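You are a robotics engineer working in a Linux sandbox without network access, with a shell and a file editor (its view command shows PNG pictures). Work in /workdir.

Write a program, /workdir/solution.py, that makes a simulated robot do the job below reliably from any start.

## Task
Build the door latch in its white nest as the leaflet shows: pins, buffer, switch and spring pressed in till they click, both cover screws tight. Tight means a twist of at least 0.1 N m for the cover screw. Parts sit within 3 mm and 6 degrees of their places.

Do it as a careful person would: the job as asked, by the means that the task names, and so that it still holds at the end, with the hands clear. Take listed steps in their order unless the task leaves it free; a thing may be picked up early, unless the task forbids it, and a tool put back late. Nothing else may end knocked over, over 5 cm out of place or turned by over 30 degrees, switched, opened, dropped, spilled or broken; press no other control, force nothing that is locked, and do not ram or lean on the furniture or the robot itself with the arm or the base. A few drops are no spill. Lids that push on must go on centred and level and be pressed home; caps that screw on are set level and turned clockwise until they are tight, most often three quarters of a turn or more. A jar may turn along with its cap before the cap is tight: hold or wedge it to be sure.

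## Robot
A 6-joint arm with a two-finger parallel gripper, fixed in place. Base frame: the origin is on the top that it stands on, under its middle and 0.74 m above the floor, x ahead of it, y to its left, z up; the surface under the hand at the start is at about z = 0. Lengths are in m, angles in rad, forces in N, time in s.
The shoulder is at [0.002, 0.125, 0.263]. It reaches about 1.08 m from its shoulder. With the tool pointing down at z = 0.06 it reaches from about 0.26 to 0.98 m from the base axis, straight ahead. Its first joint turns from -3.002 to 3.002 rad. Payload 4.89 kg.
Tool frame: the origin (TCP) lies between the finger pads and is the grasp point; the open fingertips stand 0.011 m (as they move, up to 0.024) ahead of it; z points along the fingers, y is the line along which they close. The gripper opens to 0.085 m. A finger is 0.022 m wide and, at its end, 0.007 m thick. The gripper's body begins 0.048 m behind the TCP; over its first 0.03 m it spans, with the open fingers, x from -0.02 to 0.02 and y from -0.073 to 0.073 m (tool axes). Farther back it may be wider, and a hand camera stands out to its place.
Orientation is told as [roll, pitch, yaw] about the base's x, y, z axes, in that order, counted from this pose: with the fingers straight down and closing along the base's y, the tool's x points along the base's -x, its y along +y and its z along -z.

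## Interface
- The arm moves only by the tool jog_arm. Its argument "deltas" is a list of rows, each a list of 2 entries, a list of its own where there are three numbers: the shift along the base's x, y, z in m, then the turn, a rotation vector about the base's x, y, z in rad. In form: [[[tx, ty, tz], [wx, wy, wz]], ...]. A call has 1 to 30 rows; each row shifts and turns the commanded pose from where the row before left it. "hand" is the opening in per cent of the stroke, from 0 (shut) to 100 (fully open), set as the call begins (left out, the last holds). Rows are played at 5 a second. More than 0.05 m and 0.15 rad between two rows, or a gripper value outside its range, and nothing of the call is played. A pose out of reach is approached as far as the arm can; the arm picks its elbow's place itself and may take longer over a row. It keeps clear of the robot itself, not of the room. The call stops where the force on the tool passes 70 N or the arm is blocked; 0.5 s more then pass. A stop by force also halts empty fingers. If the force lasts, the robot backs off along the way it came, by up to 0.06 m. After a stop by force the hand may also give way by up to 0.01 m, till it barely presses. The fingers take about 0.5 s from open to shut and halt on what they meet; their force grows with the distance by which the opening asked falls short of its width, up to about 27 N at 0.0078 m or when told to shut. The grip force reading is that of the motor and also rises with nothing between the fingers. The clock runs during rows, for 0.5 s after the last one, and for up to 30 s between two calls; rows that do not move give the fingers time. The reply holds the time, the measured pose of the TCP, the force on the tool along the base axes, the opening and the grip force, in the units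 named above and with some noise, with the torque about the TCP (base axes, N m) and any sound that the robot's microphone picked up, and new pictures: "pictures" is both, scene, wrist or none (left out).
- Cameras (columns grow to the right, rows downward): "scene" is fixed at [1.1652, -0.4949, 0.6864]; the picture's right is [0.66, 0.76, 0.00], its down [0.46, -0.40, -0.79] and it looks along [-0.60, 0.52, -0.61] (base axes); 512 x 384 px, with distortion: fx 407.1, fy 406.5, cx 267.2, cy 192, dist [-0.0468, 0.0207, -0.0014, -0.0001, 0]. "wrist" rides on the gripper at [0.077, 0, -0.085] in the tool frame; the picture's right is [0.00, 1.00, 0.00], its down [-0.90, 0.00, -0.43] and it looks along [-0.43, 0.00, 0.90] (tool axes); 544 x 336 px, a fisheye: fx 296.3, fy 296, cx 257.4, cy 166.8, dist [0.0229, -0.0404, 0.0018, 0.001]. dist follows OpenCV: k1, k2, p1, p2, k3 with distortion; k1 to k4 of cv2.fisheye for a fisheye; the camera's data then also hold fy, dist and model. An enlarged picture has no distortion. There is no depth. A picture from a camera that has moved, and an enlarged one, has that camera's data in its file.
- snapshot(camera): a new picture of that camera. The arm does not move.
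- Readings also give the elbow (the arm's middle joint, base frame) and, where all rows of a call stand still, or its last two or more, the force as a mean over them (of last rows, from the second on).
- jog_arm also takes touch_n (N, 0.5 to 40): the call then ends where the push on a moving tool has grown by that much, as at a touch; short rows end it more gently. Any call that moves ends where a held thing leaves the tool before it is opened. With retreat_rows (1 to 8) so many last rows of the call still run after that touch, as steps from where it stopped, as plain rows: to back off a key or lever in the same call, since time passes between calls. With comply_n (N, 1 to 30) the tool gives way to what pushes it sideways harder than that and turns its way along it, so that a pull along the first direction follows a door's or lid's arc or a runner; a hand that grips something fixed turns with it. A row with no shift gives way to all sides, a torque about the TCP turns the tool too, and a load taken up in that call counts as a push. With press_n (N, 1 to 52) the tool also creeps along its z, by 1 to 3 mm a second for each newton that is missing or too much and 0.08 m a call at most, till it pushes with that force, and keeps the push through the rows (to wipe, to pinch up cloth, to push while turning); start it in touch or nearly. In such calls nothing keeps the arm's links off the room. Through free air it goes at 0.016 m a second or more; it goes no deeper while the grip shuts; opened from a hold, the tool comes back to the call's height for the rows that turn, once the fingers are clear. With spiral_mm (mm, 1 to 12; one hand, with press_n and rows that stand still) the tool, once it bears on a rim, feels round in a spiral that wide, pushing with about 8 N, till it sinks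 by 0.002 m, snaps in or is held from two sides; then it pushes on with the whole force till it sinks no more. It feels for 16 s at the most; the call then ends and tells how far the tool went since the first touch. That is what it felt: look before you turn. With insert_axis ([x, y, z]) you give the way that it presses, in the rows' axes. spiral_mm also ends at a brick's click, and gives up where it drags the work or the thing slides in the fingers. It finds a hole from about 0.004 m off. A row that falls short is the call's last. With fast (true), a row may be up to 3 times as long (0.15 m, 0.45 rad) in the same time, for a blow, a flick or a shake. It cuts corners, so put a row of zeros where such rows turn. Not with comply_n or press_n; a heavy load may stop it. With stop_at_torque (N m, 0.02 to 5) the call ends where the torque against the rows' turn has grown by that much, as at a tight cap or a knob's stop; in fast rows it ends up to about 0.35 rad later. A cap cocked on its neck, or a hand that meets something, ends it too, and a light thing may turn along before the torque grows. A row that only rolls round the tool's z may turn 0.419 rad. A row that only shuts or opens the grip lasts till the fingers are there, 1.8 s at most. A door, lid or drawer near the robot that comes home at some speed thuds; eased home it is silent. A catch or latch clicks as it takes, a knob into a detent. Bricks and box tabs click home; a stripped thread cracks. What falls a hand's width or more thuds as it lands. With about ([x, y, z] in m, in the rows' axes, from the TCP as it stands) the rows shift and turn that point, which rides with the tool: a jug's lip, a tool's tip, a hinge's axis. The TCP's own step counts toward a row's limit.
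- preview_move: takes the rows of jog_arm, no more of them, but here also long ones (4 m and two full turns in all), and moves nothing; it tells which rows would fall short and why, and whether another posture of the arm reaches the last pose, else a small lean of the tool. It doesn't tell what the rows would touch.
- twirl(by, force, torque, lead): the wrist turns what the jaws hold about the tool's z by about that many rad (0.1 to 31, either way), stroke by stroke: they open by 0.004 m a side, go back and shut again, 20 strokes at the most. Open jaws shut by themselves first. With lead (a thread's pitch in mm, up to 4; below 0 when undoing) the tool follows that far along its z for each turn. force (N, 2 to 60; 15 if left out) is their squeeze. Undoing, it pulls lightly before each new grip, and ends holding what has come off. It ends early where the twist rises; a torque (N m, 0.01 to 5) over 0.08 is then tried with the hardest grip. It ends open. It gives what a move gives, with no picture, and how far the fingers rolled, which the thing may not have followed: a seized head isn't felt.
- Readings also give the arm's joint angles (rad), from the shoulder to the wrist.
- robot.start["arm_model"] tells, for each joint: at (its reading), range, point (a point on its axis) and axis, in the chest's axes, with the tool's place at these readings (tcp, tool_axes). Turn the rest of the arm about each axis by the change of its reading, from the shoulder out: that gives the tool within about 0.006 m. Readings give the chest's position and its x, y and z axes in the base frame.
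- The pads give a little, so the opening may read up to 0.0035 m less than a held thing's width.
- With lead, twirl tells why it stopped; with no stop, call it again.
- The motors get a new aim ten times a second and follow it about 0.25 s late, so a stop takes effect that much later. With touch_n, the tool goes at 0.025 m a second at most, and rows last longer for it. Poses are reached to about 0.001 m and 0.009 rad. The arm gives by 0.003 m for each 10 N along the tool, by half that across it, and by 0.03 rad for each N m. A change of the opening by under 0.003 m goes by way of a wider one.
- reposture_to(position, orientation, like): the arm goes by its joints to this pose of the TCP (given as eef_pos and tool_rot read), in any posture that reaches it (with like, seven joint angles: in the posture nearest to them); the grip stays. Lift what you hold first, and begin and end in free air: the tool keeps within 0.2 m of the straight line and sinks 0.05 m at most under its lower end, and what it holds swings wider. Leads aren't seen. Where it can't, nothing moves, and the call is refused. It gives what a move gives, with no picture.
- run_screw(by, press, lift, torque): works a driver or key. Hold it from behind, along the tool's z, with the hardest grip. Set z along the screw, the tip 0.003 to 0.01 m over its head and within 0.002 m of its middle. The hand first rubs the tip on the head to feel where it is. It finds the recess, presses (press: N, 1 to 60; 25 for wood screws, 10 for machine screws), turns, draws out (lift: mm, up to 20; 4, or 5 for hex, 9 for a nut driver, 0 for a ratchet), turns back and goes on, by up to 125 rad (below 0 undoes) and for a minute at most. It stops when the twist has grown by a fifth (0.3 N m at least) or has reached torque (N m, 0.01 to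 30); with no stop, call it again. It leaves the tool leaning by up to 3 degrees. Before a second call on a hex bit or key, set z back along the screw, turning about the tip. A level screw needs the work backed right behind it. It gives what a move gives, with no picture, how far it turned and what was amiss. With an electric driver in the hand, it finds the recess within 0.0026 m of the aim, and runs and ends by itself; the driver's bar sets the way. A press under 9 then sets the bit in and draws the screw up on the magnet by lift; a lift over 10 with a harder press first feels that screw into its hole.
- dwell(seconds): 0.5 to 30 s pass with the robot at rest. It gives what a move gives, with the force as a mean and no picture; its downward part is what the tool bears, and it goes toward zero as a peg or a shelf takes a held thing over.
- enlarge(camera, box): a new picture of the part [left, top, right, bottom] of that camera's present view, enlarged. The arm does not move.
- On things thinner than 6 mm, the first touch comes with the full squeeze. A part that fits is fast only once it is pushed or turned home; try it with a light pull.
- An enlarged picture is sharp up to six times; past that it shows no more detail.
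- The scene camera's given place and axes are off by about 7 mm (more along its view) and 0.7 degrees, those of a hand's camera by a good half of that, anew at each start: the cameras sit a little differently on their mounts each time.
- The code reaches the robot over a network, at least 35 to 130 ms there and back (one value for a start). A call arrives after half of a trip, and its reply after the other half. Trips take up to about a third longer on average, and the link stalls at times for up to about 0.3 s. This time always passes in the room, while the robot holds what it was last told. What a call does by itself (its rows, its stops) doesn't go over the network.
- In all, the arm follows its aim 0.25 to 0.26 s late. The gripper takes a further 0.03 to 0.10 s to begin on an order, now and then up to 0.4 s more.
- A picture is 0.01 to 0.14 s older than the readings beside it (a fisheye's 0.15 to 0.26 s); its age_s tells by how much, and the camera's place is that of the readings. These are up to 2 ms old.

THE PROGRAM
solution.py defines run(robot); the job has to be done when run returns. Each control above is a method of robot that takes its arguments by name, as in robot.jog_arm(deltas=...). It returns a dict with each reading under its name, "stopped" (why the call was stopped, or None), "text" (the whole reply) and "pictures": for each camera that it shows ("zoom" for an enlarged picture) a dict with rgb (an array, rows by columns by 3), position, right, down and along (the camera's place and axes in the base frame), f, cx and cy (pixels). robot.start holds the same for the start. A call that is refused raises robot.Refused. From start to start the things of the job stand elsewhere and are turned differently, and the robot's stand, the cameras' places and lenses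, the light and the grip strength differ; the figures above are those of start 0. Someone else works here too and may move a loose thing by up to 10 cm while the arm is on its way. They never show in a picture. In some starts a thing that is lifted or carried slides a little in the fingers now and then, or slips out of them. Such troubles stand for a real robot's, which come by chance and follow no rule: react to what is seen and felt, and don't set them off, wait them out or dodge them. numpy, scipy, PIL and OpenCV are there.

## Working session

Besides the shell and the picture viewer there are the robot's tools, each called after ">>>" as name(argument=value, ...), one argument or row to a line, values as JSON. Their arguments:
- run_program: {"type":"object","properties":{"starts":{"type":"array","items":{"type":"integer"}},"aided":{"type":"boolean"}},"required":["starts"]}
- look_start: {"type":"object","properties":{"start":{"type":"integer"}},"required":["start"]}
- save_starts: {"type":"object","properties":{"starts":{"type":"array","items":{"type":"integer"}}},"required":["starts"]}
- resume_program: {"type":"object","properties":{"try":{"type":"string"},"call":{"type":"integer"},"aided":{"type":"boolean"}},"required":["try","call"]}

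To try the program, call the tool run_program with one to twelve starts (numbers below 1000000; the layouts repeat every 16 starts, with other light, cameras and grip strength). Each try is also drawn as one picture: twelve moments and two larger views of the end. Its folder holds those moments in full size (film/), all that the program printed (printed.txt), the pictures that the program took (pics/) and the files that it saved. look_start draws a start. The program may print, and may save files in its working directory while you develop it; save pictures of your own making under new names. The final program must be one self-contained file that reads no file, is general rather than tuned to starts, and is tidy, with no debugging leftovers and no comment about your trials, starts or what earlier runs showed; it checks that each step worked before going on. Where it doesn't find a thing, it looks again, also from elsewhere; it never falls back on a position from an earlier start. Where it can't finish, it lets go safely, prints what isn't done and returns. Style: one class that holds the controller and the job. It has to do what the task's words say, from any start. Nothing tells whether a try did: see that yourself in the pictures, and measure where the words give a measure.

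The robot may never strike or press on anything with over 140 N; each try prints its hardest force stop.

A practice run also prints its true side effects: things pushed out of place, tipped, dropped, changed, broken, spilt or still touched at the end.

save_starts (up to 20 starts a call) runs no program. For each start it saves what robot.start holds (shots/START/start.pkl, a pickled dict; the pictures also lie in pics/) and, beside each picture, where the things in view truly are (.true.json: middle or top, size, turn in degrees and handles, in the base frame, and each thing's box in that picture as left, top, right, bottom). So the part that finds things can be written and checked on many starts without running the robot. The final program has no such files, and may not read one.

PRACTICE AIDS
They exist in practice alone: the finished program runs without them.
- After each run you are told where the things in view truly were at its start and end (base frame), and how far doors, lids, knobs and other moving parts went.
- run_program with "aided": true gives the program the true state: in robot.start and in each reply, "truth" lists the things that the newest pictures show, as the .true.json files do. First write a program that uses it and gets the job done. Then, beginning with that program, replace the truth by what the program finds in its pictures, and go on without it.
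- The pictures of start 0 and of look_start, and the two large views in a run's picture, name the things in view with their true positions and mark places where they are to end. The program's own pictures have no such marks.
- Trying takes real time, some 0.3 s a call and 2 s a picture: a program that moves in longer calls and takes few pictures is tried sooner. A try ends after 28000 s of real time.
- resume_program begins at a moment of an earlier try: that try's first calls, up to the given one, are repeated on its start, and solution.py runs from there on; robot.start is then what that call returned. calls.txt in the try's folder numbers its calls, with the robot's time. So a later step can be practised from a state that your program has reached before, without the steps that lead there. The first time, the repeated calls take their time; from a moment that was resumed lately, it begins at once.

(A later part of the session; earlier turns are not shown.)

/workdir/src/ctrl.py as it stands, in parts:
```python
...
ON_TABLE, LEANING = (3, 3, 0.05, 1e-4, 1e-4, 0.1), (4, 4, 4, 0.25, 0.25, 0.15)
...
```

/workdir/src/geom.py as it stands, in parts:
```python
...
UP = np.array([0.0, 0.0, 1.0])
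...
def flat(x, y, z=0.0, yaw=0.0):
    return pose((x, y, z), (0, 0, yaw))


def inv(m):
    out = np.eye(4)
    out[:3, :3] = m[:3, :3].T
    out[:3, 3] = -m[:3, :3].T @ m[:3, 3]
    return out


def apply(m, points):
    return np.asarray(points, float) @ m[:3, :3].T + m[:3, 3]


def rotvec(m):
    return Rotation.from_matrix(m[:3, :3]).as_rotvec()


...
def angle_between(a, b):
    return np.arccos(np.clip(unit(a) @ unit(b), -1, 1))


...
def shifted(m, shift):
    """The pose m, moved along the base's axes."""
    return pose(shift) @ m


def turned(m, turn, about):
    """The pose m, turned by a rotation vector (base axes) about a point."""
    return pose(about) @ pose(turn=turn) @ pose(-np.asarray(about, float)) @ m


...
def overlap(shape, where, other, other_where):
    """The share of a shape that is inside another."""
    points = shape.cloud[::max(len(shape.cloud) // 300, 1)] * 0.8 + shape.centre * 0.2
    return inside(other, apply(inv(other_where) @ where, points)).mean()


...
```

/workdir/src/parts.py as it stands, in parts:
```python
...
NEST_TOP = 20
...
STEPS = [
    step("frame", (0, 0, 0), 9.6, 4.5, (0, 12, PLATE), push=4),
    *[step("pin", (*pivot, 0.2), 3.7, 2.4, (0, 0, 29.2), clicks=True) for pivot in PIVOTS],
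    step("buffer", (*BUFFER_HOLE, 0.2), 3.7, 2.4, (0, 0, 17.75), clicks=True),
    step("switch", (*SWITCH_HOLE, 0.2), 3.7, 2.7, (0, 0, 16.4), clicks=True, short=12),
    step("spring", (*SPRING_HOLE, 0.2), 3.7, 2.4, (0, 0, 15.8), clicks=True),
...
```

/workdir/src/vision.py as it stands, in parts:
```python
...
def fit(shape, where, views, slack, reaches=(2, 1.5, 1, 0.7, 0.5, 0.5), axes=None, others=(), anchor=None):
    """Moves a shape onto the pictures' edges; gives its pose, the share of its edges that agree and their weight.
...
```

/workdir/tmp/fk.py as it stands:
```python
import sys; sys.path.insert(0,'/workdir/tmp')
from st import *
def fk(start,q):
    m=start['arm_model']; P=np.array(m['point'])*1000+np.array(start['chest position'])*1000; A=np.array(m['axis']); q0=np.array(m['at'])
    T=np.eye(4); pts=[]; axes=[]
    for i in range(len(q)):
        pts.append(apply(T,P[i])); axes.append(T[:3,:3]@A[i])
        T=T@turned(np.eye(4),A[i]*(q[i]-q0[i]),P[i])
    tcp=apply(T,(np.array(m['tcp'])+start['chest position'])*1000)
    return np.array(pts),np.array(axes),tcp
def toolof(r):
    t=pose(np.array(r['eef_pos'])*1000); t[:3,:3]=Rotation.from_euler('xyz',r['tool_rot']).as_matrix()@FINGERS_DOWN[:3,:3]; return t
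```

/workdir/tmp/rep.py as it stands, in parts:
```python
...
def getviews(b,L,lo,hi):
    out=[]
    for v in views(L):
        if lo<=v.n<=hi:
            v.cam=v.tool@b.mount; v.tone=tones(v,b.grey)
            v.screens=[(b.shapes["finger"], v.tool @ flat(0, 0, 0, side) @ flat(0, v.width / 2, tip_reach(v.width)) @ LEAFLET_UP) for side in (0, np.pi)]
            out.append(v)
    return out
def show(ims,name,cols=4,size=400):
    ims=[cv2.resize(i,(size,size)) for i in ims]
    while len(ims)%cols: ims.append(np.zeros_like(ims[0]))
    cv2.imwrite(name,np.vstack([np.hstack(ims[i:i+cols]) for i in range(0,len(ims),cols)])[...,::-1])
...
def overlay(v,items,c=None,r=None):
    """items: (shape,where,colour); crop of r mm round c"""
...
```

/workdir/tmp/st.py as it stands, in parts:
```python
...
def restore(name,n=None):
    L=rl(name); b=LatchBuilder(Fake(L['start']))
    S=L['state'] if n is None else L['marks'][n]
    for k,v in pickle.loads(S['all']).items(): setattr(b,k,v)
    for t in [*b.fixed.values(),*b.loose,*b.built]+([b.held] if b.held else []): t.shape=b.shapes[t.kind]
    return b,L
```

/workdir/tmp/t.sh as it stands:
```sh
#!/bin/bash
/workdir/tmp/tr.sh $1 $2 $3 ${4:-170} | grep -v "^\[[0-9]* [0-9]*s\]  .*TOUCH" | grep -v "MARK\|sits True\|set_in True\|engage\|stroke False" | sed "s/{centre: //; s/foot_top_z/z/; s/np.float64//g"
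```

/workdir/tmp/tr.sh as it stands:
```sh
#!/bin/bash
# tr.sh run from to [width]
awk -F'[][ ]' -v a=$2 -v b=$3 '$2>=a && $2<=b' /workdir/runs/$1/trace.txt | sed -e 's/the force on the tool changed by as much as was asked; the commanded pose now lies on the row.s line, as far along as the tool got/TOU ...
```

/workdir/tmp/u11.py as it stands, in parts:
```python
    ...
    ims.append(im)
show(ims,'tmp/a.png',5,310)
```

```bash
cd /workdir; cat tmp/rep.py; tmp/t.sh 038_start34 205 260 200
```

```text
import sys; sys.path.insert(0,'/workdir/tmp')
from fk import *
def getviews(b,L,lo,hi):
    out=[]
    for v in views(L):
        if lo<=v.n<=hi:
            v.cam=v.tool@b.mount; v.tone=tones(v,b.grey)
            v.screens=[(b.shapes["finger"], v.tool @ flat(0, 0, 0, side) @ flat(0, v.width / 2, tip_reach(v.width)) @ LEAFLET_UP) for side in (0, np.pi)]
            out.append(v)
    return out
def show(ims,name,cols=4,size=400):
    ims=[cv2.resize(i,(size,size)) for i in ims]
    while len(ims)%cols: ims.append(np.zeros_like(ims[0]))
    cv2.imwrite(name,np.vstack([np.hstack(ims[i:i+cols]) for i in range(0,len(ims),cols)])[...,::-1])
def world(b): return ' '.join(f"{t.kind}:{t.agreement:.2f}{'!' if t.sure else ''}@{t.where[0,3]:.0f},{t.where[1,3]:.0f}"+(f"(t{np.degrees(angle_between(t.where[:3,2],UP)):.0f})" if t.where[2,2]<0.99 else '') for t in b.loose)
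def overlay(v,items,c=None,r=None):
    """items: (shape,where,colour); crop of r mm round c"""
    k=3; im=v.rgb
    if c is not None:
        u=project(v,np.array(c,float)); R=max(int(r*pixels_per_mm(v,np.array(c,float))),10); k=500/(2*R)
        M=np.array([[k,0,250-k*u[0]],[0,k,250-k*u[1]]]); im=cv2.warpAffine(im,M,(500,500),flags=cv2.INTER_CUBIC)
    else:
        k=500/len(im); M=np.array([[k,0,0],[0,k,0]]); im=cv2.warpAffine(im,M,(500,500),flags=cv2.INTER_AREA)
    im=np.clip((im/255.)**0.75*255,0,255).astype(np.uint8)
    for sh,w,col in items:
        for u in project(v,apply(w,visible_edges(sh,w,v.cam[:3,3])[0]))@M[:,:2].T+M[:,2]: cv2.circle(im,(int(u[0]),int(u[1])),1,col,-1)
    return im
[206 416s] inspect -0.91 -0.14 0.34 /0.1 -0.1 0.3; [0.523, 0.213, 0.034], yaw: -1.0, tilt: 0, z: [0.026, 0.042]} 
[206 416s] install DONE pawl real 596 cpu 72 cpu4
[208 420s] find lever 248.35 240.03 -0.01 /0.0 -0.0 -45.4; 0.9 t0 [0.256, 0.217, 0.01], yaw: -46.0, tilt: 0, z: [0.0, 0.02]} 
[208 420s] plan lever 1 (8.3, 27.51 -13.81 27.95 /38.3 165.9 -3.4;, 26.4) 
[215 433s] close_on True 18.3 17.4 -0.08 -0.26 0.15 /0.2 0.4 -0.0; 
[216 434s] pick True 18.3 
[218 438s] look_at_hold 0.65 -0.14 -3.11 /-0.4 9.0 -0.6; 0.46 
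[221 446s]  {press_n: 7, spiral_mm: 2.5} | went: [0.0005, 0.0003, -0.0098] / row 3: SANK F [0.7, 0.3, 1.4] w 0.0177
[221 446s] lower True 0.55 -0.23 3.33 /-0.0 0.1 -0.1; [0.7 0.3 1.4] False 
[228 460s] inspect False [0.552, 0.223, 0.042], yaw: 11.0, tilt: 22, z: [0.019, 0.065]} cpu4
[228 460s] sits False cpu4
[228 460s] set_in False cpu6
[236 510s] search lever 0 cover:0.75 lever:0.44(t100) screw:0.61 screw:0.53(t77) cpu14
[241 537s] reconsider lever 2 0.34 -> 0.52 527.05 227.78 33.00 /2.7 12.9 13.1; cpu33
[245 576s] search lever 1 cover:0.61 screw:0.61 screw:0.53(t77) cpu24
```

```bash
cd /workdir; cat src/geom.py | sed -n 1,285p | grep -n "^def \|^class " ; sed -n '/^def hidden/,/^def visible_edges/p;/^def visible_edges/,/^def /p' src/geom.py; grep -n RAY_STEPS src/geom.py
```

```text
19:def pose(shift=(0, 0, 0), turn=(0, 0, 0)):
27:def flat(x, y, z=0.0, yaw=0.0):
31:def inv(m):
38:def apply(m, points):
42:def rotvec(m):
46:def unit(v):
51:def wrap(angle):
55:def heading(v):
59:def angle_between(a, b):
63:def remoteness(a, b):
68:def shifted(m, shift):
73:def turned(m, turn, about):
85:def ring(x, y, radius, first=0.0, last=360.0, count=FACETS):
90:def prism(outline, low, high, holes=(), seen=True):
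98:def block(x0, x1, y0, y1, low, high, holes=(), seen=True):
102:def lathe(x, y, profile, bore=0.0):
109:def piece_edges(piece):
140:def height_maps(pieces, cell):
165:def solid(*pieces, spacing=1.0):
200:def cells_of(shape, points):
205:def top_of(shape, points):
209:def inside(shape, points):
214:def overlap(shape, where, other, other_where):
223:def hidden(shape, points, eye):
233:def visible_edges(shape, where, eye, others=()):
247:def lowest(shape, where):
251:def lying(shape, down):
257:def resting_poses(shape):
269:def tumbled_poses(shape, count=44):
275:def box_gap(points, low, high):
281:def line_gap(points, a, b):
def hidden(shape, points, eye):
    """Which points the shape hides from the eye (all in the shape's frame)."""
    rays = unit(eye - points)
    along = np.clip(np.sum((shape.middle - points) * rays, 1), 0, RAY_STEPS[-1])
    near = np.linalg.norm(points + along[:, None] * rays - shape.middle, axis=1) < shape.radius
    if near.any():
        near[near] = inside(shape, points[near, None] + rays[near, None] * RAY_STEPS[:, None]).any(1)
    return near


def visible_edges(shape, where, eye, others=()):
def visible_edges(shape, where, eye, others=()):
    """The edge samples that an eye sees of a shape: points, tangents (shape's frame), on the outline."""
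    local_eye = apply(inv(where), eye)
    rays = local_eye - shape.points
    front1, front2 = np.sum(shape.n1 * rays, 1) > 0, np.sum(shape.n2 * rays, 1) > 0
    outline = front1 != front2
    chosen = np.flatnonzero(outline | (front1 & front2 & shape.sharp))
    chosen = chosen[~hidden(shape, shape.points[chosen], local_eye)]
    for other, other_where in others:
        back = inv(other_where)
        chosen = chosen[~hidden(other, apply(back @ where, shape.points[chosen]), apply(back, eye))]
    return shape.points[chosen], shape.tangents[chosen], outline[chosen]


def lowest(shape, where):
220:RAY_STEPS = np.r_[0.4:3:0.4, 3:16:0.8, 16:70:1.5]
226:    along = np.clip(np.sum((shape.middle - points) * rays, 1), 0, RAY_STEPS[-1])
229:        near[near] = inside(shape, points[near, None] + rays[near, None] * RAY_STEPS[:, None]).any(1)
```

```bash
cd /workdir; export OMP_NUM_THREADS=1 OPENBLAS_NUM_THREADS=1; cat > tmp/w1.py <<'E'
import sys; sys.path.insert(0,'tmp')
from rep import *
b,L=restore('038_start34',None)
V=getviews(b,L,205,246)
print([(v.n) for v in V])
ims=[]
for v,raw in zip(V,[x for x in L['views'] if 205<=x['n']<=246]):
    items=[]
    if raw['held']:
        items=[(b.shapes[raw['held'][0]], v.tool@raw['held'][1],(255,0,0))]
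    im=overlay(v,items); cv2.putText(im,str(v.n),(5,25),0,0.9,(255,255,0),2); ims.append(im)
show(ims[:12],'tmp/a.png',4,450)
E
python3 tmp/w1.py
```

```text
[206, 208, 210, 218, 224, 226, 228, 230, 232, 234, 236, 239, 241, 243, 245]
```

View /workdir/tmp/a.png

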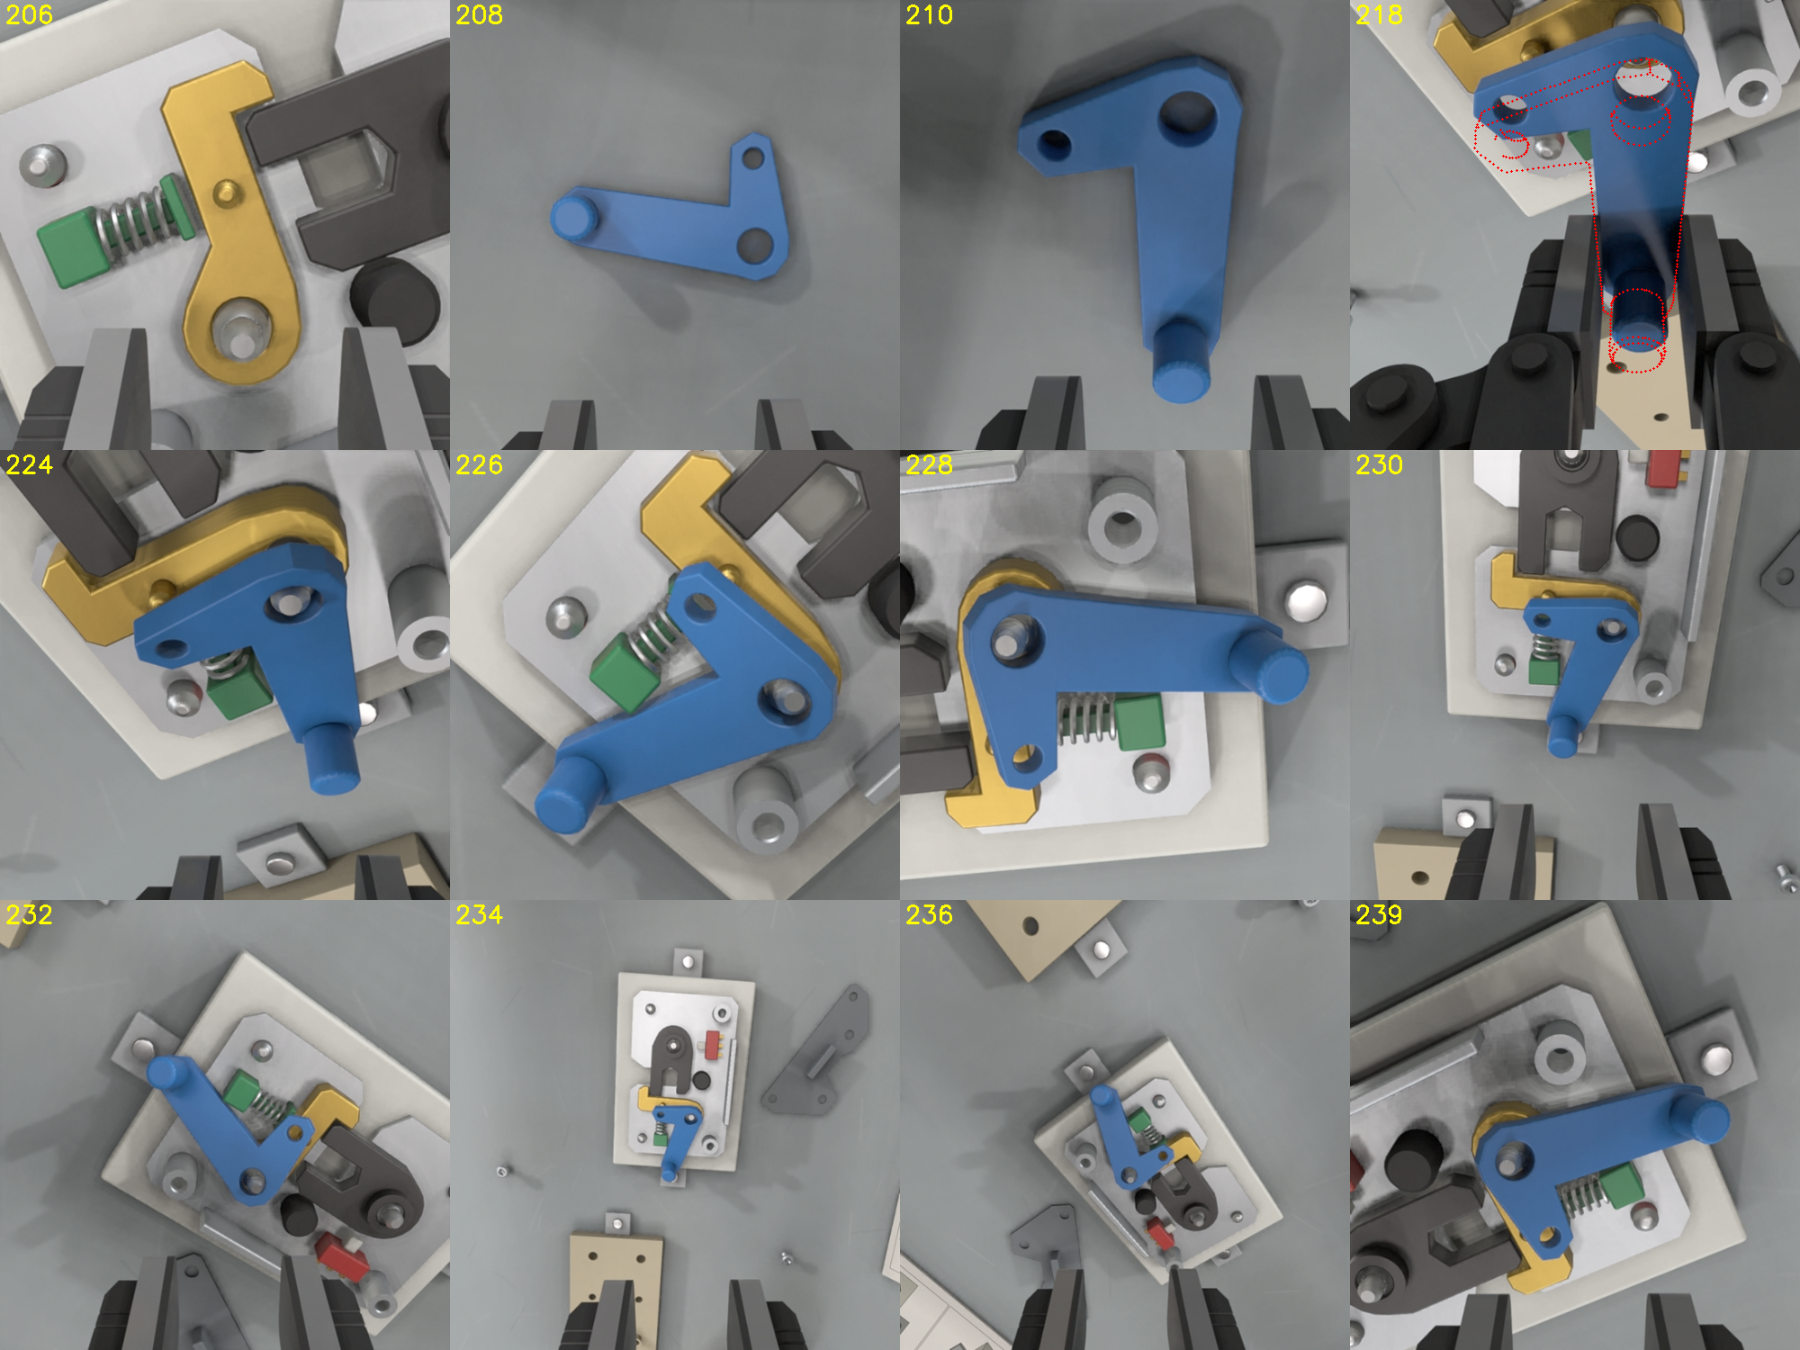

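```bash
cd /workdir; export OMP_NUM_THREADS=1 OPENBLAS_NUM_THREADS=1; cat > tmp/w2.py <<'E'
import sys; sys.path.insert(0,'tmp')
from rep import *
b,L=restore('038_start34',None)
v=getviews(b,L,218,218)[0]
raw=[x for x in L['views'] if x['n']==218][0]
w0=raw['held'][1]; sh=b.shapes['lever']
print([t for t in raw['truth'] if 'lever' in t['name']])
print('nominal', apply(v.tool@w0, sh.middle), v.tool[:3,2])
rng=np.random.default_rng(0); res=[]
for i in range(300):
    g=shifted(turned(w0,(0,rng.uniform(-0.4,0.4),0),(0,0,18)),(rng.uniform(-8,8),0,rng.uniform(-3,9)))
    f=fit(sh,v.tool@g,[v],(3,0.5,3,0.03,0.1,0.03),(3,2,1.5,1,0.7,0.5,0.5),v.tool)
    res.append(f)
res.sort(key=lambda f:-f.agreement)
for f in res[:40:4]:
    w=inv(v.tool)@f.where
    print(round(f.agreement,2),(apply(w,(24,-12,3))-apply(w0,(24,-12,3))).round(1),np.degrees(rotvec(w@inv(w0))).round(1), apply(f.where,sh.middle).round(1), np.degrees(angle_between(f.where[:3,2],UP)).round(1))
show([overlay(v,[(sh,res[0].where,(255,0,0))]),overlay(v,[(sh,res[30].where,(255,0,0))])],'tmp/a.png',2,700)
E
python3 tmp/w2.py
```

```text
[{'name': 'release lever', 'centre': [0.545, 0.222, 0.074], 'size': [0.066, 0.041, 0.02], 'yaw': -1.0, 'tilt': 2, 'foot_top_z': [0.063, 0.086]}]
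nominal [550.7  219.02  74.94] [ 0.16 -0.08 -0.98]
0.93 [ 6.7  0.5 -0.1] [-0.  -1.5 -0. ] [544.9 222.5  73.8] 1.8
0.93 [ 6.7  0.5 -0.1] [-0.  -1.5 -0. ] [544.9 222.5  73.8] 1.9
0.93 [ 6.7  0.4 -0.1] [ 0.  -1.6 -0. ] [544.9 222.5  73.7] 1.9
0.93 [ 6.7  0.5 -0.2] [-0.2 -1.4 -0. ] [544.8 222.5  73.9] 1.7
0.93 [ 6.7  0.4 -0.1] [ 0.  -1.6 -0. ] [544.9 222.5  73.7] 1.9
0.93 [ 6.7  0.4 -0.3] [-0.1 -1.8  0. ] [544.8 222.5  73.9] 2.1
0.92 [ 6.7  0.5 -0.2] [-0.1 -1.4 -0. ] [544.8 222.5  73.8] 1.8
0.87 [ 6.6  0.4 -0.9] [-0.3 -3.2  0.1] [544.6 222.5  74.4] 3.6
0.86 [ 6.6  0.4 -0.9] [-0.3 -3.2  0.1] [544.6 222.5  74.4] 3.6
0.66 [7.8 0.3 1.7] [0.9 5.8 0. ] [545.  222.4  72.2] 5.6
```

View /workdir/tmp/a.png

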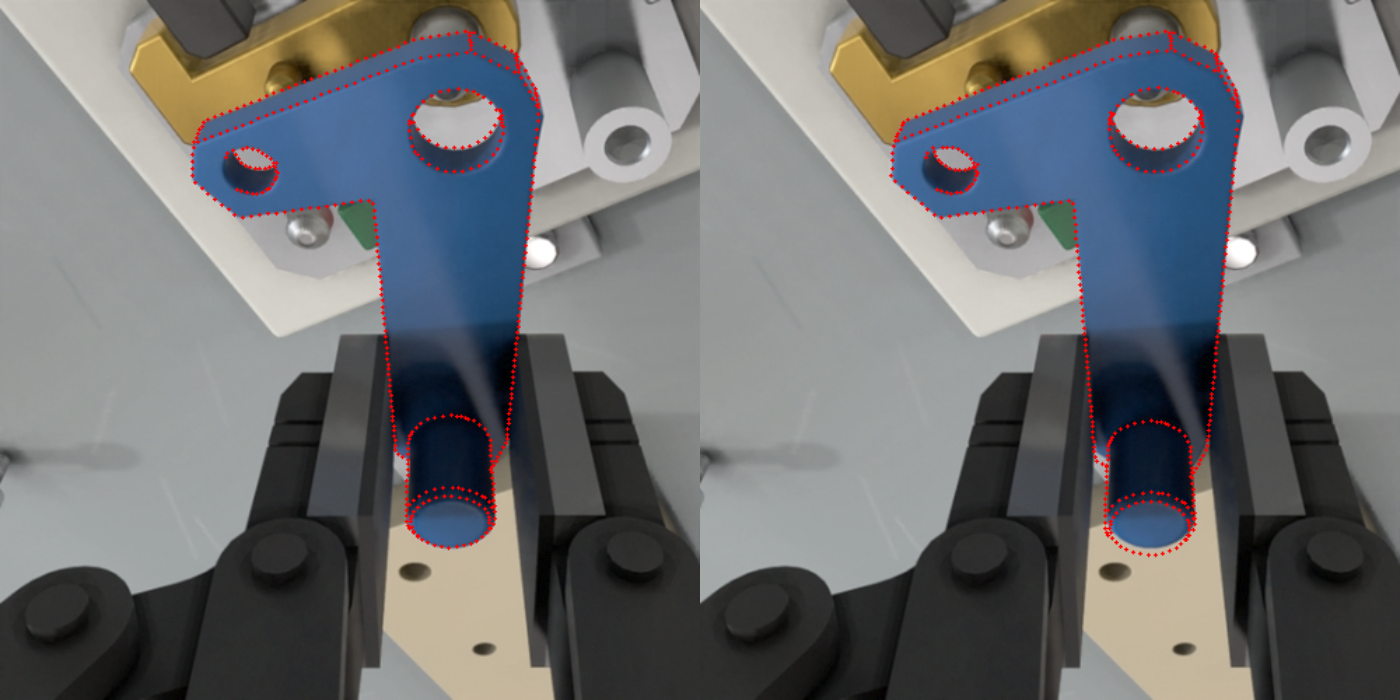

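```bash
cd /workdir; export OMP_NUM_THREADS=1 OPENBLAS_NUM_THREADS=1; cat > tmp/w3.py <<'E'
import sys; sys.path.insert(0,'tmp')
from rep import *
import time
b,L=restore('038_start34',None)
sh=b.shapes['lever']
seat=b.fixed["nest"].where @ flat(0, 0, NEST_TOP) @ STEPS[8].seat
others=[(t.shape,t.where) for t in b.built]
for lo,hi in ((230,232),(239,241)):
  V=getviews(b,L,lo,hi)
  rng=np.random.default_rng(0); res=[]; t0=time.time()
  for i in range(150):
    g=shifted(turned(seat,np.r_[rng.normal(0,0.25,2),rng.normal(0,0.2)],seat[:3,3]),(0,0,rng.uniform(0,8)))
    f=fit(sh,g,V,LEANING,(3,2.5,2,1.5,1,0.7,0.5),others=others)
    res.append(f)
  res.sort(key=lambda f:-f.agreement); print(time.time()-t0)
  for f in res[:30:3]:
    print(round(f.agreement,2),round(f.evidence), apply(f.where,sh.middle).round(1), np.degrees(angle_between(f.where[:3,2],UP)).round(1),np.degrees(rotvec(inv(seat)@f.where)).round(), (inv(seat)@f.where)[:3,3].round(1),max(overlap(sh,f.where,*o) for o in others))
show([overlay(v,[(sh,res[0].where,(255,0,0))]) for v in V],'tmp/a.png',2,600)
E
python3 tmp/w3.py; sed -n '/^def overlap/,/^RAY/p;/^def tumbled_poses/,/^def box_gap/p' src/geom.py;  tmp/t.sh 038_start34 246 330 200
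```

```text
11.603003740310669
0.84 147 [552.1 223.1  40.3] 21.1 [ 5. 20. 10.] [-0.3  0.2  3.5] 0.04735376044568245
0.61 58 [551.9 222.4  40.9] 19.6 [10. 17.  9.] [-0.1  0.6  3.4] 0.04456824512534819
0.52 25 [551.9 220.9  44.3] 14.4 [13.  7.  6.] [0.9 0.8 3.5] 0.04178272980501393
0.5 20 [552.5 224.3  41.5] 23.3 [-6. 23. 12.] [-0.4 -0.6  4. ] 0.04456824512534819
0.42 -9 [550.5 221.1  47.5] 11.2 [11. -3.  7.] [0.8 1.  2.5] 0.04456824512534819
0.39 -23 [551.8 222.4  46.7] 10.8 [-6.  9.  6.] [ 0.6 -0.2  3.4] 0.04735376044568245
0.37 -28 [550.  220.6  47.6] 13.5 [13. -5.  6.] [0.7 0.9 2.3] 0.05013927576601671
0.33 -47 [551.1 220.7  46.8] 6.0 [5. 3. 4.] [0.9 0.6 3.1] 0.04735376044568245
0.29 -49 [551.  220.4  37.3] 35.8 [31. 19.  3.] [0.4 1.4 4.8] 0.06406685236768803
0.29 -57 [545.3 220.9  53.2] 23.9 [  8. -23.   6.] [0.4 1.  1.2] 0.05013927576601671
12.70340871810913
0.7 93 [552.1 223.3  40.8] 20.2 [ 2. 20. 11.] [-0.4 -0.1  3.4] 0.04735376044568245
0.44 -4 [552.6 224.4  42.5] 20.9 [-4. 21. 12.] [-0.2 -0.1  4.5] 0.04456824512534819
0.37 -30 [551.8 220.8  43.3] 19.2 [ 1. 19.  3.] [0.2 0.1 5.2] 0.03899721448467967
0.33 -43 [551.  226.2  49.4] 8.4 [-8. -1. 15.] [ 0.4 -0.6  2. ] 0.05013927576601671
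0.32 -46 [551.  225.1  50.4] 2.9 [-2. -2. 15.] [ 0.5 -0.3  3.5] 0.05013927576601671
0.29 -61 [549.8 225.8  53.4] 7.6 [-2. -7. 15.] [0.2 0.3 4.5] 0.04456824512534819
0.27 -71 [550.9 225.4  53.9] 4.8 [ 2. -5. 17.] [ 0.5 -0.3  6.6] 0.033426183844011144
0.26 -62 [549.2 216.3  40. ] 21.9 [15. 16. -7.] [0.5 1.  3.4] 0.055710306406685235
0.25 -67 [549.5 224.9  49.8] 15.5 [ 10. -12.  22.] [ 0.  -0.7  0.8] 0.052924791086350974
0.25 -74 [551.7 222.8  45.5] 3.9 [0. 4. 8.] [0.8 0.4 1.2] 0.04735376044568245
def overlap(shape, where, other, other_where):
    """The share of a shape that is inside another."""
    points = shape.cloud[::max(len(shape.cloud) // 300, 1)] * 0.8 + shape.centre * 0.2
    return inside(other, apply(inv(other_where) @ where, points)).mean()


RAY_STEPS = np.r_[0.4:3:0.4, 3:16:0.8, 16:70:1.5]
def tumbled_poses(shape, count=44):
    """Poses of a shape on the plane z = 0 that lean evenly in all ways."""
    heights, sides = np.linspace(-1, 1, count), np.arange(count) * np.pi * (3 - np.sqrt(5))
    return [lying(shape, np.r_[np.sqrt(1 - z * z) * np.array([np.cos(a), np.sin(a)]), z]) for z, a in zip(heights, sides)]


def box_gap(points, low, high):
[261 630s] search lever 2 cover:0.84 lever:0.43(t165) screw:0.53 screw:0.52 cpu18
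[265 658s] reconsider lever 2 0.48 -> 0.48 528.58 232.21 23.90 /-0.0 0.0 7.1; cpu16
[281 708s] search lever 3 cover:0.83 lever:0.43(t165) screw:0.56 screw:0.62 cpu15
[285 730s] reconsider lever 2 0.35 -> 0.55 527.14 227.85 32.88 /3.0 13.5 12.8; cpu17
[285 730s] find lever 527.14 227.85 32.88 /3.0 13.5 12.8; 0.55 t14 [0.552, 0.223, 0.042], yaw: 11.0, tilt: 22, z: [0.019, 0.065]} cpu192
[285 730s] plan lever 1 (6.5, 46.00 -23.20 31.20 /46.6 173.9 0.0;, 21) 
[294 768s] close_on False 20.6 12 0.46 -0.52 0.05 /-0.2 0.0 0.2; 
[295 770s] pick False 20.6 
[299 777s] reconsider lever 2 0.59 -> 0.59 529.05 232.42 27.84 /0.1 9.6 8.0; cpu18
[299 777s] find lever 529.05 232.42 27.84 /0.1 9.6 8.0; 0.59 t10 [0.552, 0.223, 0.042], yaw: 12.0, tilt: 22, z: [0.018, 0.065]} cpu21
[299 777s] plan lever 1 (6.3, 46.00 -23.20 31.20 /15.7 -179.3 -0.0;, 21) 
[303 807s] close_on False 20.6 12 -0.31 0.99 -3.55 /-0.0 -0.1 -0.4; 
[304 809s] pick False 20.6 
[308 816s] reconsider lever 2 0.63 -> 0.63 529.04 232.36 27.84 /0.1 9.6 8.5; cpu18
[308 816s] find lever 529.04 232.36 27.84 /0.1 9.6 8.5; 0.63 t10 [0.553, 0.224, 0.042], yaw: 13.0, tilt: 22, z: [0.018, 0.065]} cpu19
[308 816s] plan lever 1 (6.3, 46.00 -23.20 31.20 /15.7 179.3 0.0;, 21) 
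[318 853s] close_on False 21.7 12 -0.46 0.17 0.23 /0.5 -0.0 -0.1; 
[319 854s] pick False 21.7 
[323 862s] reconsider lever 2 0.62 -> 0.62 529.16 232.20 27.84 /0.2 9.6 7.4; cpu18
[323 862s] find lever 529.16 232.20 27.84 /0.2 9.6 7.4; 0.62 t10 [0.552, 0.223, 0.042], yaw: 12.0, tilt: 22, z: [0.018, 0.065]} cpu19
[323 862s] plan lever 1 (6.3, 46.00 -23.20 31.20 /46.6 -173.9 -0.0;, 21) 
[327 889s] close_on False 21.7 12 -0.02 1.01 -4.26 /0.2 -0.2 0.3; 
[328 891s] pick False 21.7 
```

```bash
cd /workdir; for d in runs/03[3-8]*; do if [ -f $d/trace.txt ]; then echo "$d: $(grep -h 'SLIPPED' $d/trace.txt | awk '{print $1,$2}' | sort -u | tr '\n' ' ') | $(grep -c 'install DONE' $d/trace.txt)"; fi; done; grep -h -i "left the\|slid\|leaves" runs/03[3-8]*/trace.txt | cut -c1-220 | head -30
```

```text
runs/033_start3:  | 0
runs/034_start0:  | 6
runs/034_start12:  | 12
runs/034_start3:  | 4
runs/034_start6:  | 7
runs/035_start1:  | 12
runs/035_start10: [110 239s]  | 12
runs/035_start5:  | 7
runs/035_start9:  | 5
runs/036_start20:  | 12
runs/036_start23:  | 12
runs/036_start24:  | 0
runs/036_start25: [217 483s]  | 5
runs/036_start27:  | 0
runs/036_start29:  | 12
runs/036_start30: [559 1118s]  | 12
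runs/036_start31:  | 12
runs/038_start34:  | 8
runs/038_start39:  | 12
runs/038_start40:  | 12
runs/038_start43: [398 814s]  | 11
[209 408s]     jog_arm {} | stopped in row 7: the held thing left the tool; the commanded pose is now the measured one F [0.1, 0.1, 0.3] w 0.0
[312 606s]     jog_arm {} | stopped in row 6: the held thing left the tool; the commanded pose is now the measured one F [0.3, -0.3, -0.4] w 0.0001
[418 887s]     jog_arm {'press_n': 7, 'insert_axis': [0, 0, -1], 'spiral_mm': 3} | the tool went since the first touch: [0.0, -0.0049, -0.0035] / stopped in row 3: the held thing left the tool; the commanded pose is now 
[40 120s]     jog_arm {} | stopped in row 28: the held thing left the tool; the commanded pose is now the measured one F [-0.5, 0.3, 0.0] w 0.0
[51 142s]     jog_arm {} | stopped in row 1: the held thing left the tool; the commanded pose is now the measured one F [-0.1, -0.3, 0.4] w 0.0
[181 398s]     jog_arm {} | stopped in row 10: the held thing left the tool; the commanded pose is now the measured one F [-0.3, 0.5, -0.3] w 0.0003
[35 102s]     jog_arm {} | stopped in row 6: the held thing left the tool; the commanded pose is now the measured one F [-0.6, -1.0, 0.3] w 0.0
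[110 239s]     jog_arm {} | stopped in row 15: the held thing left the tool; the commanded pose is now the measured one F [-1.2, -0.2, -0.7] w 0.0
[217 483s]     jog_arm {} | stopped in row 20: the held thing left the tool; the commanded pose is now the measured one F [0.4, 0.1, -0.4] w 0.0
[559 1118s]     jog_arm {} | heard: thud, thud / stops so far: 1, the hardest at 70 N / stopped in row 15: the held thing left the tool; the commanded pose is now the measured one F [1.1, 0.6, -0.2] w 0.0001
[398 814s]     jog_arm {'press_n': 7, 'insert_axis': [0, 0, -1], 'spiral_mm': 2.5} | the tool went since the first touch: [0.0081, 0.0037, -0.0045] / stopped in row 3: the held thing left the tool; the commanded pose is 
[399 815s]     jog_arm {} | stopped in row 3: the held thing left the tool; the commanded pose is now the measured one F [0.0, 0.0, -0.3] w 0.0002
```

```bash
cd /workdir; tmp/t.sh 038_start43 165 256 190
```

```text
[165 324s] inspect -0.17 0.13 0.67 /0.7 -0.3 -0.1; [0.239, -0.649, 0.03], yaw: 135.0, tilt: 0, z: [0.022, 0.038]} 
[171 336s] press_home 0.25 True 
[172 336s] inspect -0.32 -0.25 -0.44 /-0.5 -0.4 -0.3; [0.24, -0.649, 0.029], yaw: 135.0, tilt: 0, z: [0.02, 0.037]} 
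[172 336s] install DONE switch real 489 cpu 63 cpu5
[176 344s] find spring 110.20 -573.32 0.36 /-9.5 -8.9 -93.2; 0.67 t12 [0.111, -0.564, 0.007], yaw: -96.0, tilt: 11, z: [-0.004, 0.017]} cpu2
[176 344s] plan spring 1 (6.2, -7.79 0.00 35.17 /0.0 170.0 0.0;, 20.6) 
[184 359s] close_on True 11.6 11.6 0.29 -0.07 -0.17 /-0.1 -0.5 0.2; 
[185 361s] pick True 11.6 
[187 366s] look_at_hold -1.83 0.04 2.71 /0.3 -4.9 -0.1; 0.87 
[192 373s] lower True -0.41 0.18 1.12 /0.2 -0.2 0.2; [0.2 1.7 4.3] False 
[200 389s] inspect False [0.219, -0.579, 0.031], yaw: 134.0, tilt: 11, z: [0.02, 0.041]} cpu2
[200 389s] sits False cpu2
[200 389s] set_in False cpu3
[204 400s] reconsider spring 2 0.78 -> 0.9 212.28 -571.60 23.23 /14.0 -6.3 133.3; cpu13
[204 400s] find spring 212.28 -571.60 23.23 /14.0 -6.3 133.3; 0.9 t12 [0.219, -0.579, 0.031], yaw: 134.0, tilt: 11, z: [0.02, 0.041]} cpu15
[204 400s] plan spring 1 (3.6, 4.00 -0.00 36.20 /180.0 -0.0 0.0;, 20.6) 
[211 426s] close_on True 11.9 11.6 -0.01 0.44 -0.04 /0.1 -0.0 0.2; 
[212 428s] pick True 11.9 
[214 430s] look_at_hold -0.11 0.00 0.06 /0.3 -0.3 0.2; 0.84 
[218 436s] lower True -0.51 -0.08 2.08 /0.1 0.2 -0.2; [-0.8  2.   7.7] False 
[222 441s] inspect -0.26 1.45 3.99 /0.0 -0.4 0.6; [0.215, -0.579, 0.031], yaw: 136.0, tilt: 11, z: [0.02, 0.041]} 
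[227 450s] press_home 3.35 False 
[232 462s] inspect False [0.216, -0.582, 0.031], yaw: 136.0, tilt: 11, z: [0.02, 0.041]} cpu3
[232 462s] sits False cpu3
[232 462s] set_in False cpu4
[236 474s] find spring 209.25 -574.65 22.58 /14.2 -6.1 135.2; 0.89 t12 [0.216, -0.582, 0.031], yaw: 136.0, tilt: 11, z: [0.02, 0.041]} cpu5
[236 474s] plan spring 1 (7.0, 4.00 -0.00 36.20 /180.0 -0.0 0.0;, 20.6) cpu2
[243 492s] close_on True 11.9 11.6 0.15 -0.47 0.06 /-0.1 0.0 -0.4; 
[244 493s] pick True 11.9 
[246 495s] look_at_hold -0.23 0.10 0.13 /-0.3 -0.7 0.1; 0.9 
[250 502s]  {press_n: 6.0} | heard: snap F [-0.3, 1.7, 3.3] w 0.0119
[250 502s] lower True 0.10 0.09 -1.66 /-0.1 -0.3 0.2; [-0.3  1.7  3.3] True 
[253 505s] inspect 1.18 -0.24 0.64 /-0.0 -0.2 -0.2; [0.213, -0.575, 0.028], yaw: 135.0, tilt: 0, z: [0.02, 0.036]} 
[253 505s] install DONE spring real 711 cpu 96 cpu33
[255 508s] find claw 335.66 -751.95 -0.01 /0.0 0.0 19.4; 0.93 t0 [0.348, -0.749, 0.008], yaw: 19.0, tilt: 0, z: [0.0, 0.016]} 
[255 508s] plan claw 1 (1.0, 0.00 0.00 35.39 /127.3 127.3 0.0;, 27) 
```

```bash
cd /workdir; tmp/t.sh 038_start43 335 402 210;  export OMP_NUM_THREADS=1 OPENBLAS_NUM_THREADS=1; cat > tmp/w1.py <<'E'
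import sys; sys.path.insert(0,'tmp')
from rep import *
run,lo,hi=sys.argv[1],int(sys.argv[2]),int(sys.argv[3])
b,L=restore(run,None)
V=getviews(b,L,lo,hi)
print([(v.n) for v in V])
ims=[]
for v,raw in zip(V,[x for x in L['views'] if lo<=x['n']<=hi]):
    items=[]
    if raw['held']:
        items=[(b.shapes[raw['held'][0]], v.tool@raw['held'][1],(255,0,0))]
    im=overlay(v,items); cv2.putText(im,str(v.n),(5,25),0,0.9,(255,255,0),2); ims.append(im)
show(ims[:16],'tmp/a.png',4,400)
E
python3 tmp/w1.py 038_start43 355 398
```

```text
[336 682s] find screw 147.47 -547.98 0.00 /-0.0 -0.0 0.4; 0.7 t0 [0.147, -0.549, 0.008], yaw: -150.0, tilt: 0, z: [0.0, 0.016]} 
[336 682s] plan screw 24 (6.4, -2.81 0.00 33.91 /0.0 160.0 0.0;, 20) cpu9
[344 705s] close_on True 10.8 11 0.42 0.03 0.39 /0.2 -0.1 0.1; 
[345 706s] pick True 10.8 
[345 706s] free_turn 250.83 -671.41 40.02 /0.0 -0.0 75.1; 4.71 
[347 712s] look_at_hold -0.28 0.36 0.16 /-0.2 -2.7 0.1; 0.83 
[354 725s]  {press_n: 7, spiral_mm: 2.5} | went: [0.0, -0.0006, -0.0002] / row 3: SANK F [0.7, 0.4, 0.1] w 0.0108
[354 725s] lower True -1.23 0.62 -0.08 /-0.0 -0.3 -0.1; [0.7 0.4 0.1] False 
[359 736s] inspect -0.74 0.13 -0.42 /0.5 -0.1 -0.0; [0.25, -0.672, 0.047], yaw: 75.0, tilt: 0, z: [0.039, 0.055]} 
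[359 736s] install DONE screw real 1117 cpu 118 cpu11
[363 746s] find screw 208.89 -524.12 13.63 /-34.3 -127.1 -15.7; 0.61 t131 [0.203, -0.523, 0.005], yaw: 159.0, tilt: 82, z: [-0.002, 0.012]} 
[363 746s] plan screw 24 None 
[363 746s] plan screw 8 None cpu2
[363 746s] plan screw 8 (48.0, 21.88 0.00 -6.57 /0.0 -45.0 0.0;, 14.8) 
[372 764s] close_on False 14.9 5.8 -0.20 0.55 -0.15 /0.0 -0.0 -0.0; 
[373 766s] pick False 14.9 
[373 766s] restage None cpu3
[377 774s] find screw 207.92 -529.04 2.63 /-28.3 -73.3 -35.5; 0.71 t77 [0.202, -0.524, 0.004], yaw: 91.0, tilt: 76, z: [-0.004, 0.013]} 
[377 774s] plan screw 24 (18.4, 18.52 0.00 29.81 /-0.0 -120.0 -0.0;, 20) cpu2
[387 791s] close_on True 9.5 11 0.27 0.22 -0.20 /-0.0 -0.1 -0.0; 
[388 792s] pick True 9.5 
[388 792s] free_turn 177.16 -598.01 40.02 /0.0 -0.0 30.1; 3.4 
[390 797s] look_at_hold 0.25 -0.19 0.25 /0.1 2.0 0.2; 0.57 
[398 814s]  {press_n: 7, spiral_mm: 2.5} | went: [0.0081, 0.0037, -0.0045] / row 3: the held thing left the tool F [0.0, 0.0, 0.8] w 0.0002
[398 814s] lower SLIPPED [ 185. -594.    0.] 201.30 -584.80 67.60 /31.2 -118.0 17.3;
[398 814s] set_in SLIPPED [ 185. -594.    0.] 201.30 -584.80 67.60 /31.2 -118.0 17.3;
[399 815s]  {} | row 3: the held thing left the tool F [0.0, 0.0, -0.3] w 0.0002
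[359, 361, 363, 365, 375, 377, 379, 390]
```

View /workdir/tmp/a.png

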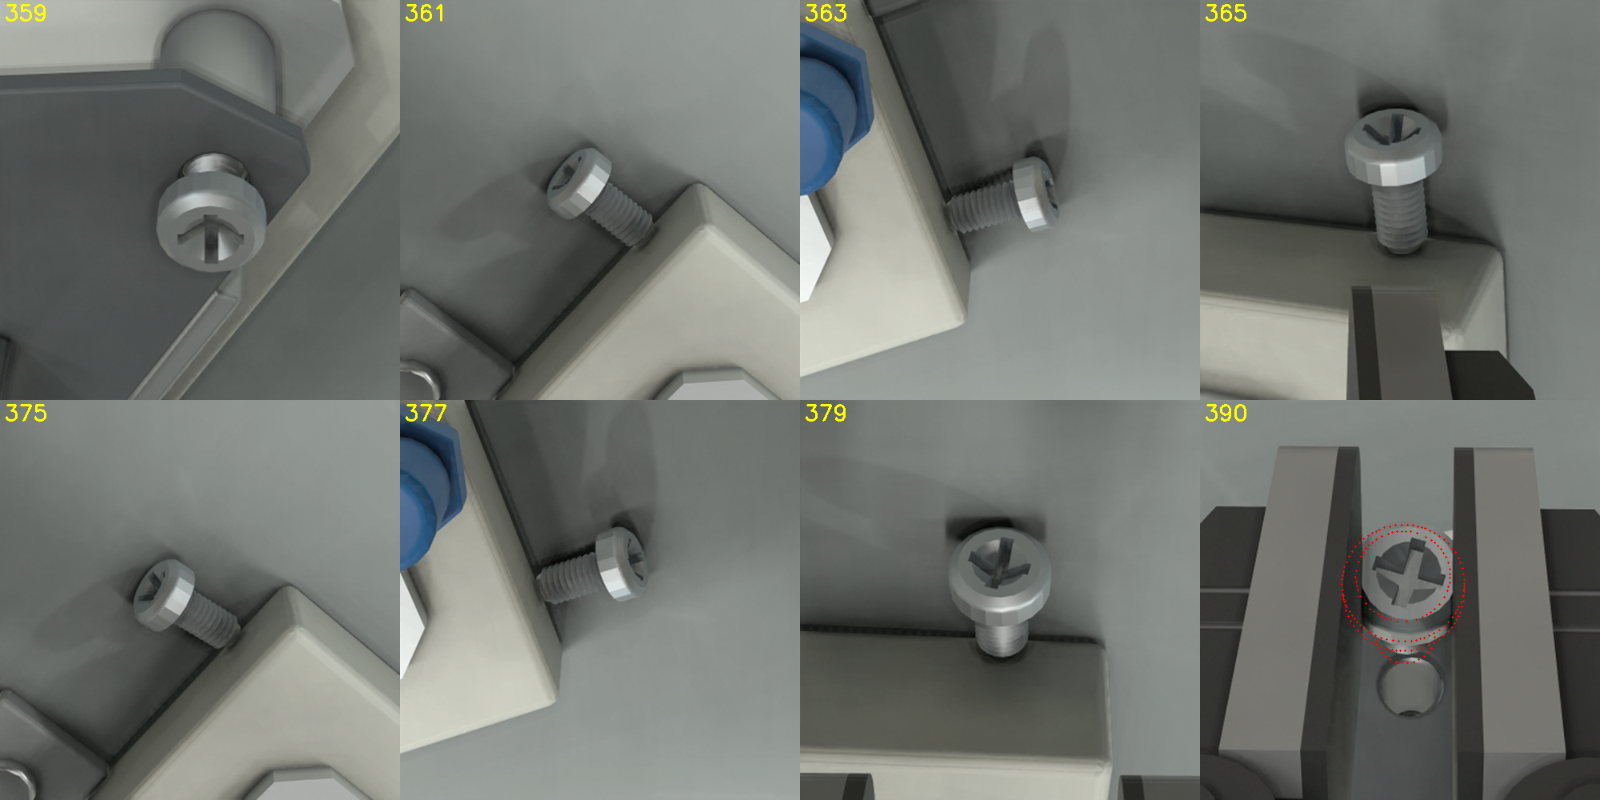

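```bash
cd /workdir; grep -h "close_on True" runs/03[2-8]*/trace.txt | awk '{printf "%s %.1f\n",$6,$5-$6}' | sort -k1,1n -k2,2n | awk '{a[$1]=a[$1]" "$2} END{for(k in a) print k":"a[k]}' | sort -n | cut -c1-330; grep -h "look_at_hold" runs/03[5-8]*/trace.txt | awk '{print $NF}' | grep -v cpu | sort -n | uniq -c | tr '\n' ' ' | tr -s ' '; sed -n '/^def solid/,/^def cells_of/p' src/geom.py; cat tmp/ed.py
```

```text
3.4: 0.3 0.4 0.4 0.5 0.5 0.5 0.5 0.5 0.5 0.5 0.5 0.6 0.6 0.6 0.6 0.6 0.6 0.6 0.6 0.6 0.6 0.6 0.6 0.6 0.7 0.7 0.7 0.7 0.7 0.7 0.8 0.8 0.8 0.8 1.0
5: -0.2 0.0 0.0
5.5: 0.2 0.3 0.3 0.4 0.4 0.5 0.5 0.6 0.6 0.6 0.7 0.7 0.8
10: -0.4 -0.4 -0.3 -0.2 -0.2 -0.2 -0.2 -0.1 -0.1 -0.1 -0.1 -0.1 -0.1 -0.1 0.0 0.0 0.0 0.0 0.0 0.0 0.0 0.0 0.1 0.1 0.1 0.1 0.1 0.1 0.1 0.1 0.1 0.2 0.2 0.2 0.3 0.3
11: -1.5 -1.0 -0.8 -0.7 -0.6 -0.5 -0.5 -0.5 -0.4 -0.4 -0.4 -0.4 -0.3 -0.3 -0.3 -0.3 -0.2 -0.2 -0.2 -0.2 -0.1 -0.1 0.0 0.0 0.1 0.1 0.1
11.6: 0.0 0.2 0.2 0.2 0.2 0.3 0.3 0.3 0.3 0.4 0.4 0.4 0.4 0.4 0.5 0.5 0.6 0.6 0.6
13: -0.6 -0.5 -0.5 -0.4 -0.2 -0.2 -0.2 -0.1 -0.1 -0.1
15: -0.7 -0.6 -0.5 -0.4 -0.4 -0.3 -0.3 -0.3 -0.2 -0.2 -0.2 -0.2 -0.2 -0.1 -0.1 -0.1 0.0 0.0 0.0 0.1 0.2
15.040820186949162: -0.3
15.83359866108367: -0.3
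15.856666219814088: -0.4
16.5: 0.2 0.4 0.4 0.4
17.4: 0.4 0.5 0.5 0.5 0.5 0.5 0.5 0.6 0.7 0.7 0.8 0.9
18: -0.6 -0.5 -0.5 -0.4 -0.4 -0.2 -0.2 -0.1 -0.1 -0.1 0.0 0.0 0.0 0.1 0.1
21.5: 0.3 0.3 0.4 0.4 0.4 0.4 0.5 0.5 0.5 0.5 0.5 0.5 0.6 0.6
21.6: -0.3 -0.1 -0.1 -0.1 0.0 0.2 0.2 0.3 0.4 0.4 0.4
26.2: 0.1 0.1 0.2 0.3
26.49007291430854: -0.1
31.6: 0.6
42: -0.4 -0.2 -0.1 -0.1 -0.1 0.0 0.0 0.0 0.1
45: -2.5
 2 0.16 1 0.18 1 0.19 3 0.42 1 0.46 2 0.5 1 0.53 1 0.57 2 0.58 1 0.65 1 0.66 4 0.67 4 0.7 2 0.71 5 0.72 2 0.73 1 0.74 4 0.75 4 0.76 2 0.77 6 0.78 7 0.79 4 0.8 9 0.81 4 0.82 13 0.83 10 0.84 4 0.85 10 0.86 18 0.87 11 0.88 12 0.89 19 0.9 10 0.91 24 0.92 8 0.93 7 0.94 8 0.95 1 1.0 def solid(*pieces, spacing=1.0):
    """Joins pieces and samples their edges about every `spacing` mm."""
    cell = max(0.25, spacing / 6)
    origin, low, high = height_maps(pieces, cell)
    shape = Bag(origin=origin, cell=cell, spacing=spacing, low=low, high=high, pieces=pieces)
    rows, corners = [], []
    for piece in pieces:
        owed = 0.5
        for a, b, n1, n2 in piece_edges(piece):
            corners.append(a)
            share = np.linalg.norm(b - a) / spacing
            count = int(owed + share)
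            owed += share - count
            if piece.seen:
                rows += [np.r_[a + (b - a) * (k + 0.5) / count, unit(b - a), n1, n2] for k in range(count)]
    rows = np.array(rows)
    shape.points, shape.tangents, shape.n1, shape.n2 = (rows[:, k:k + 3] for k in (0, 3, 6, 9))
    shape.sharp = np.sum(shape.n1 * shape.n2, 1) < 0.85
    corners = np.array(corners)
    shape.hull = corners[ConvexHull(corners).vertices]
    shape.middle = (corners.min(0) + corners.max(0)) / 2
    shape.radius = np.linalg.norm(shape.hull - shape.middle, axis=1).max()
    step = max(1.0, 1.6 * spacing)
    lattice = np.stack(np.meshgrid(*[np.arange(a - step / 2, b + step, step)
                                     for a, b in zip(corners.min(0), corners.max(0))], indexing="ij"), -1)
    filled = inside(shape, lattice)
    shape.centre = lattice[filled].mean(0)
    cloud = np.vstack([shape.points, lattice[filled & ~binary_erosion(filled)]])
    shape.cloud = cloud[np.unique(np.floor(cloud / step), axis=0, return_index=True)[1]]
    shape.round = all(p.profile is not None and p.centre == (0, 0) for p in pieces)
    if shape.round:
        shape.centre[:2] = 0
    return shape


def cells_of(shape, points):
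def sub(path,*pairs):
    s=open(path).read()
    for a,b in zip(pairs[::2],pairs[1::2]):
        assert s.count(a)==1,(s.count(a),a)
        s=s.replace(a,b)
    open(path,'w').write(s)
def redef(path,name,text):
    import re
    s=open(path).read()
    m=re.search(r'^( *)def '+name+r'\(.*?\n(?=\n+(?:\1(?:def |@|# -)|[A-Za-z#@]))',s+'\n\nX',re.S|re.M)
    assert m,name
    s=s[:m.start()]+text.strip('\n')+('\n' if text.strip() else '')+s[m.end()+(0 if text.strip() else 1):]
    open(path,'w').write(s)
```

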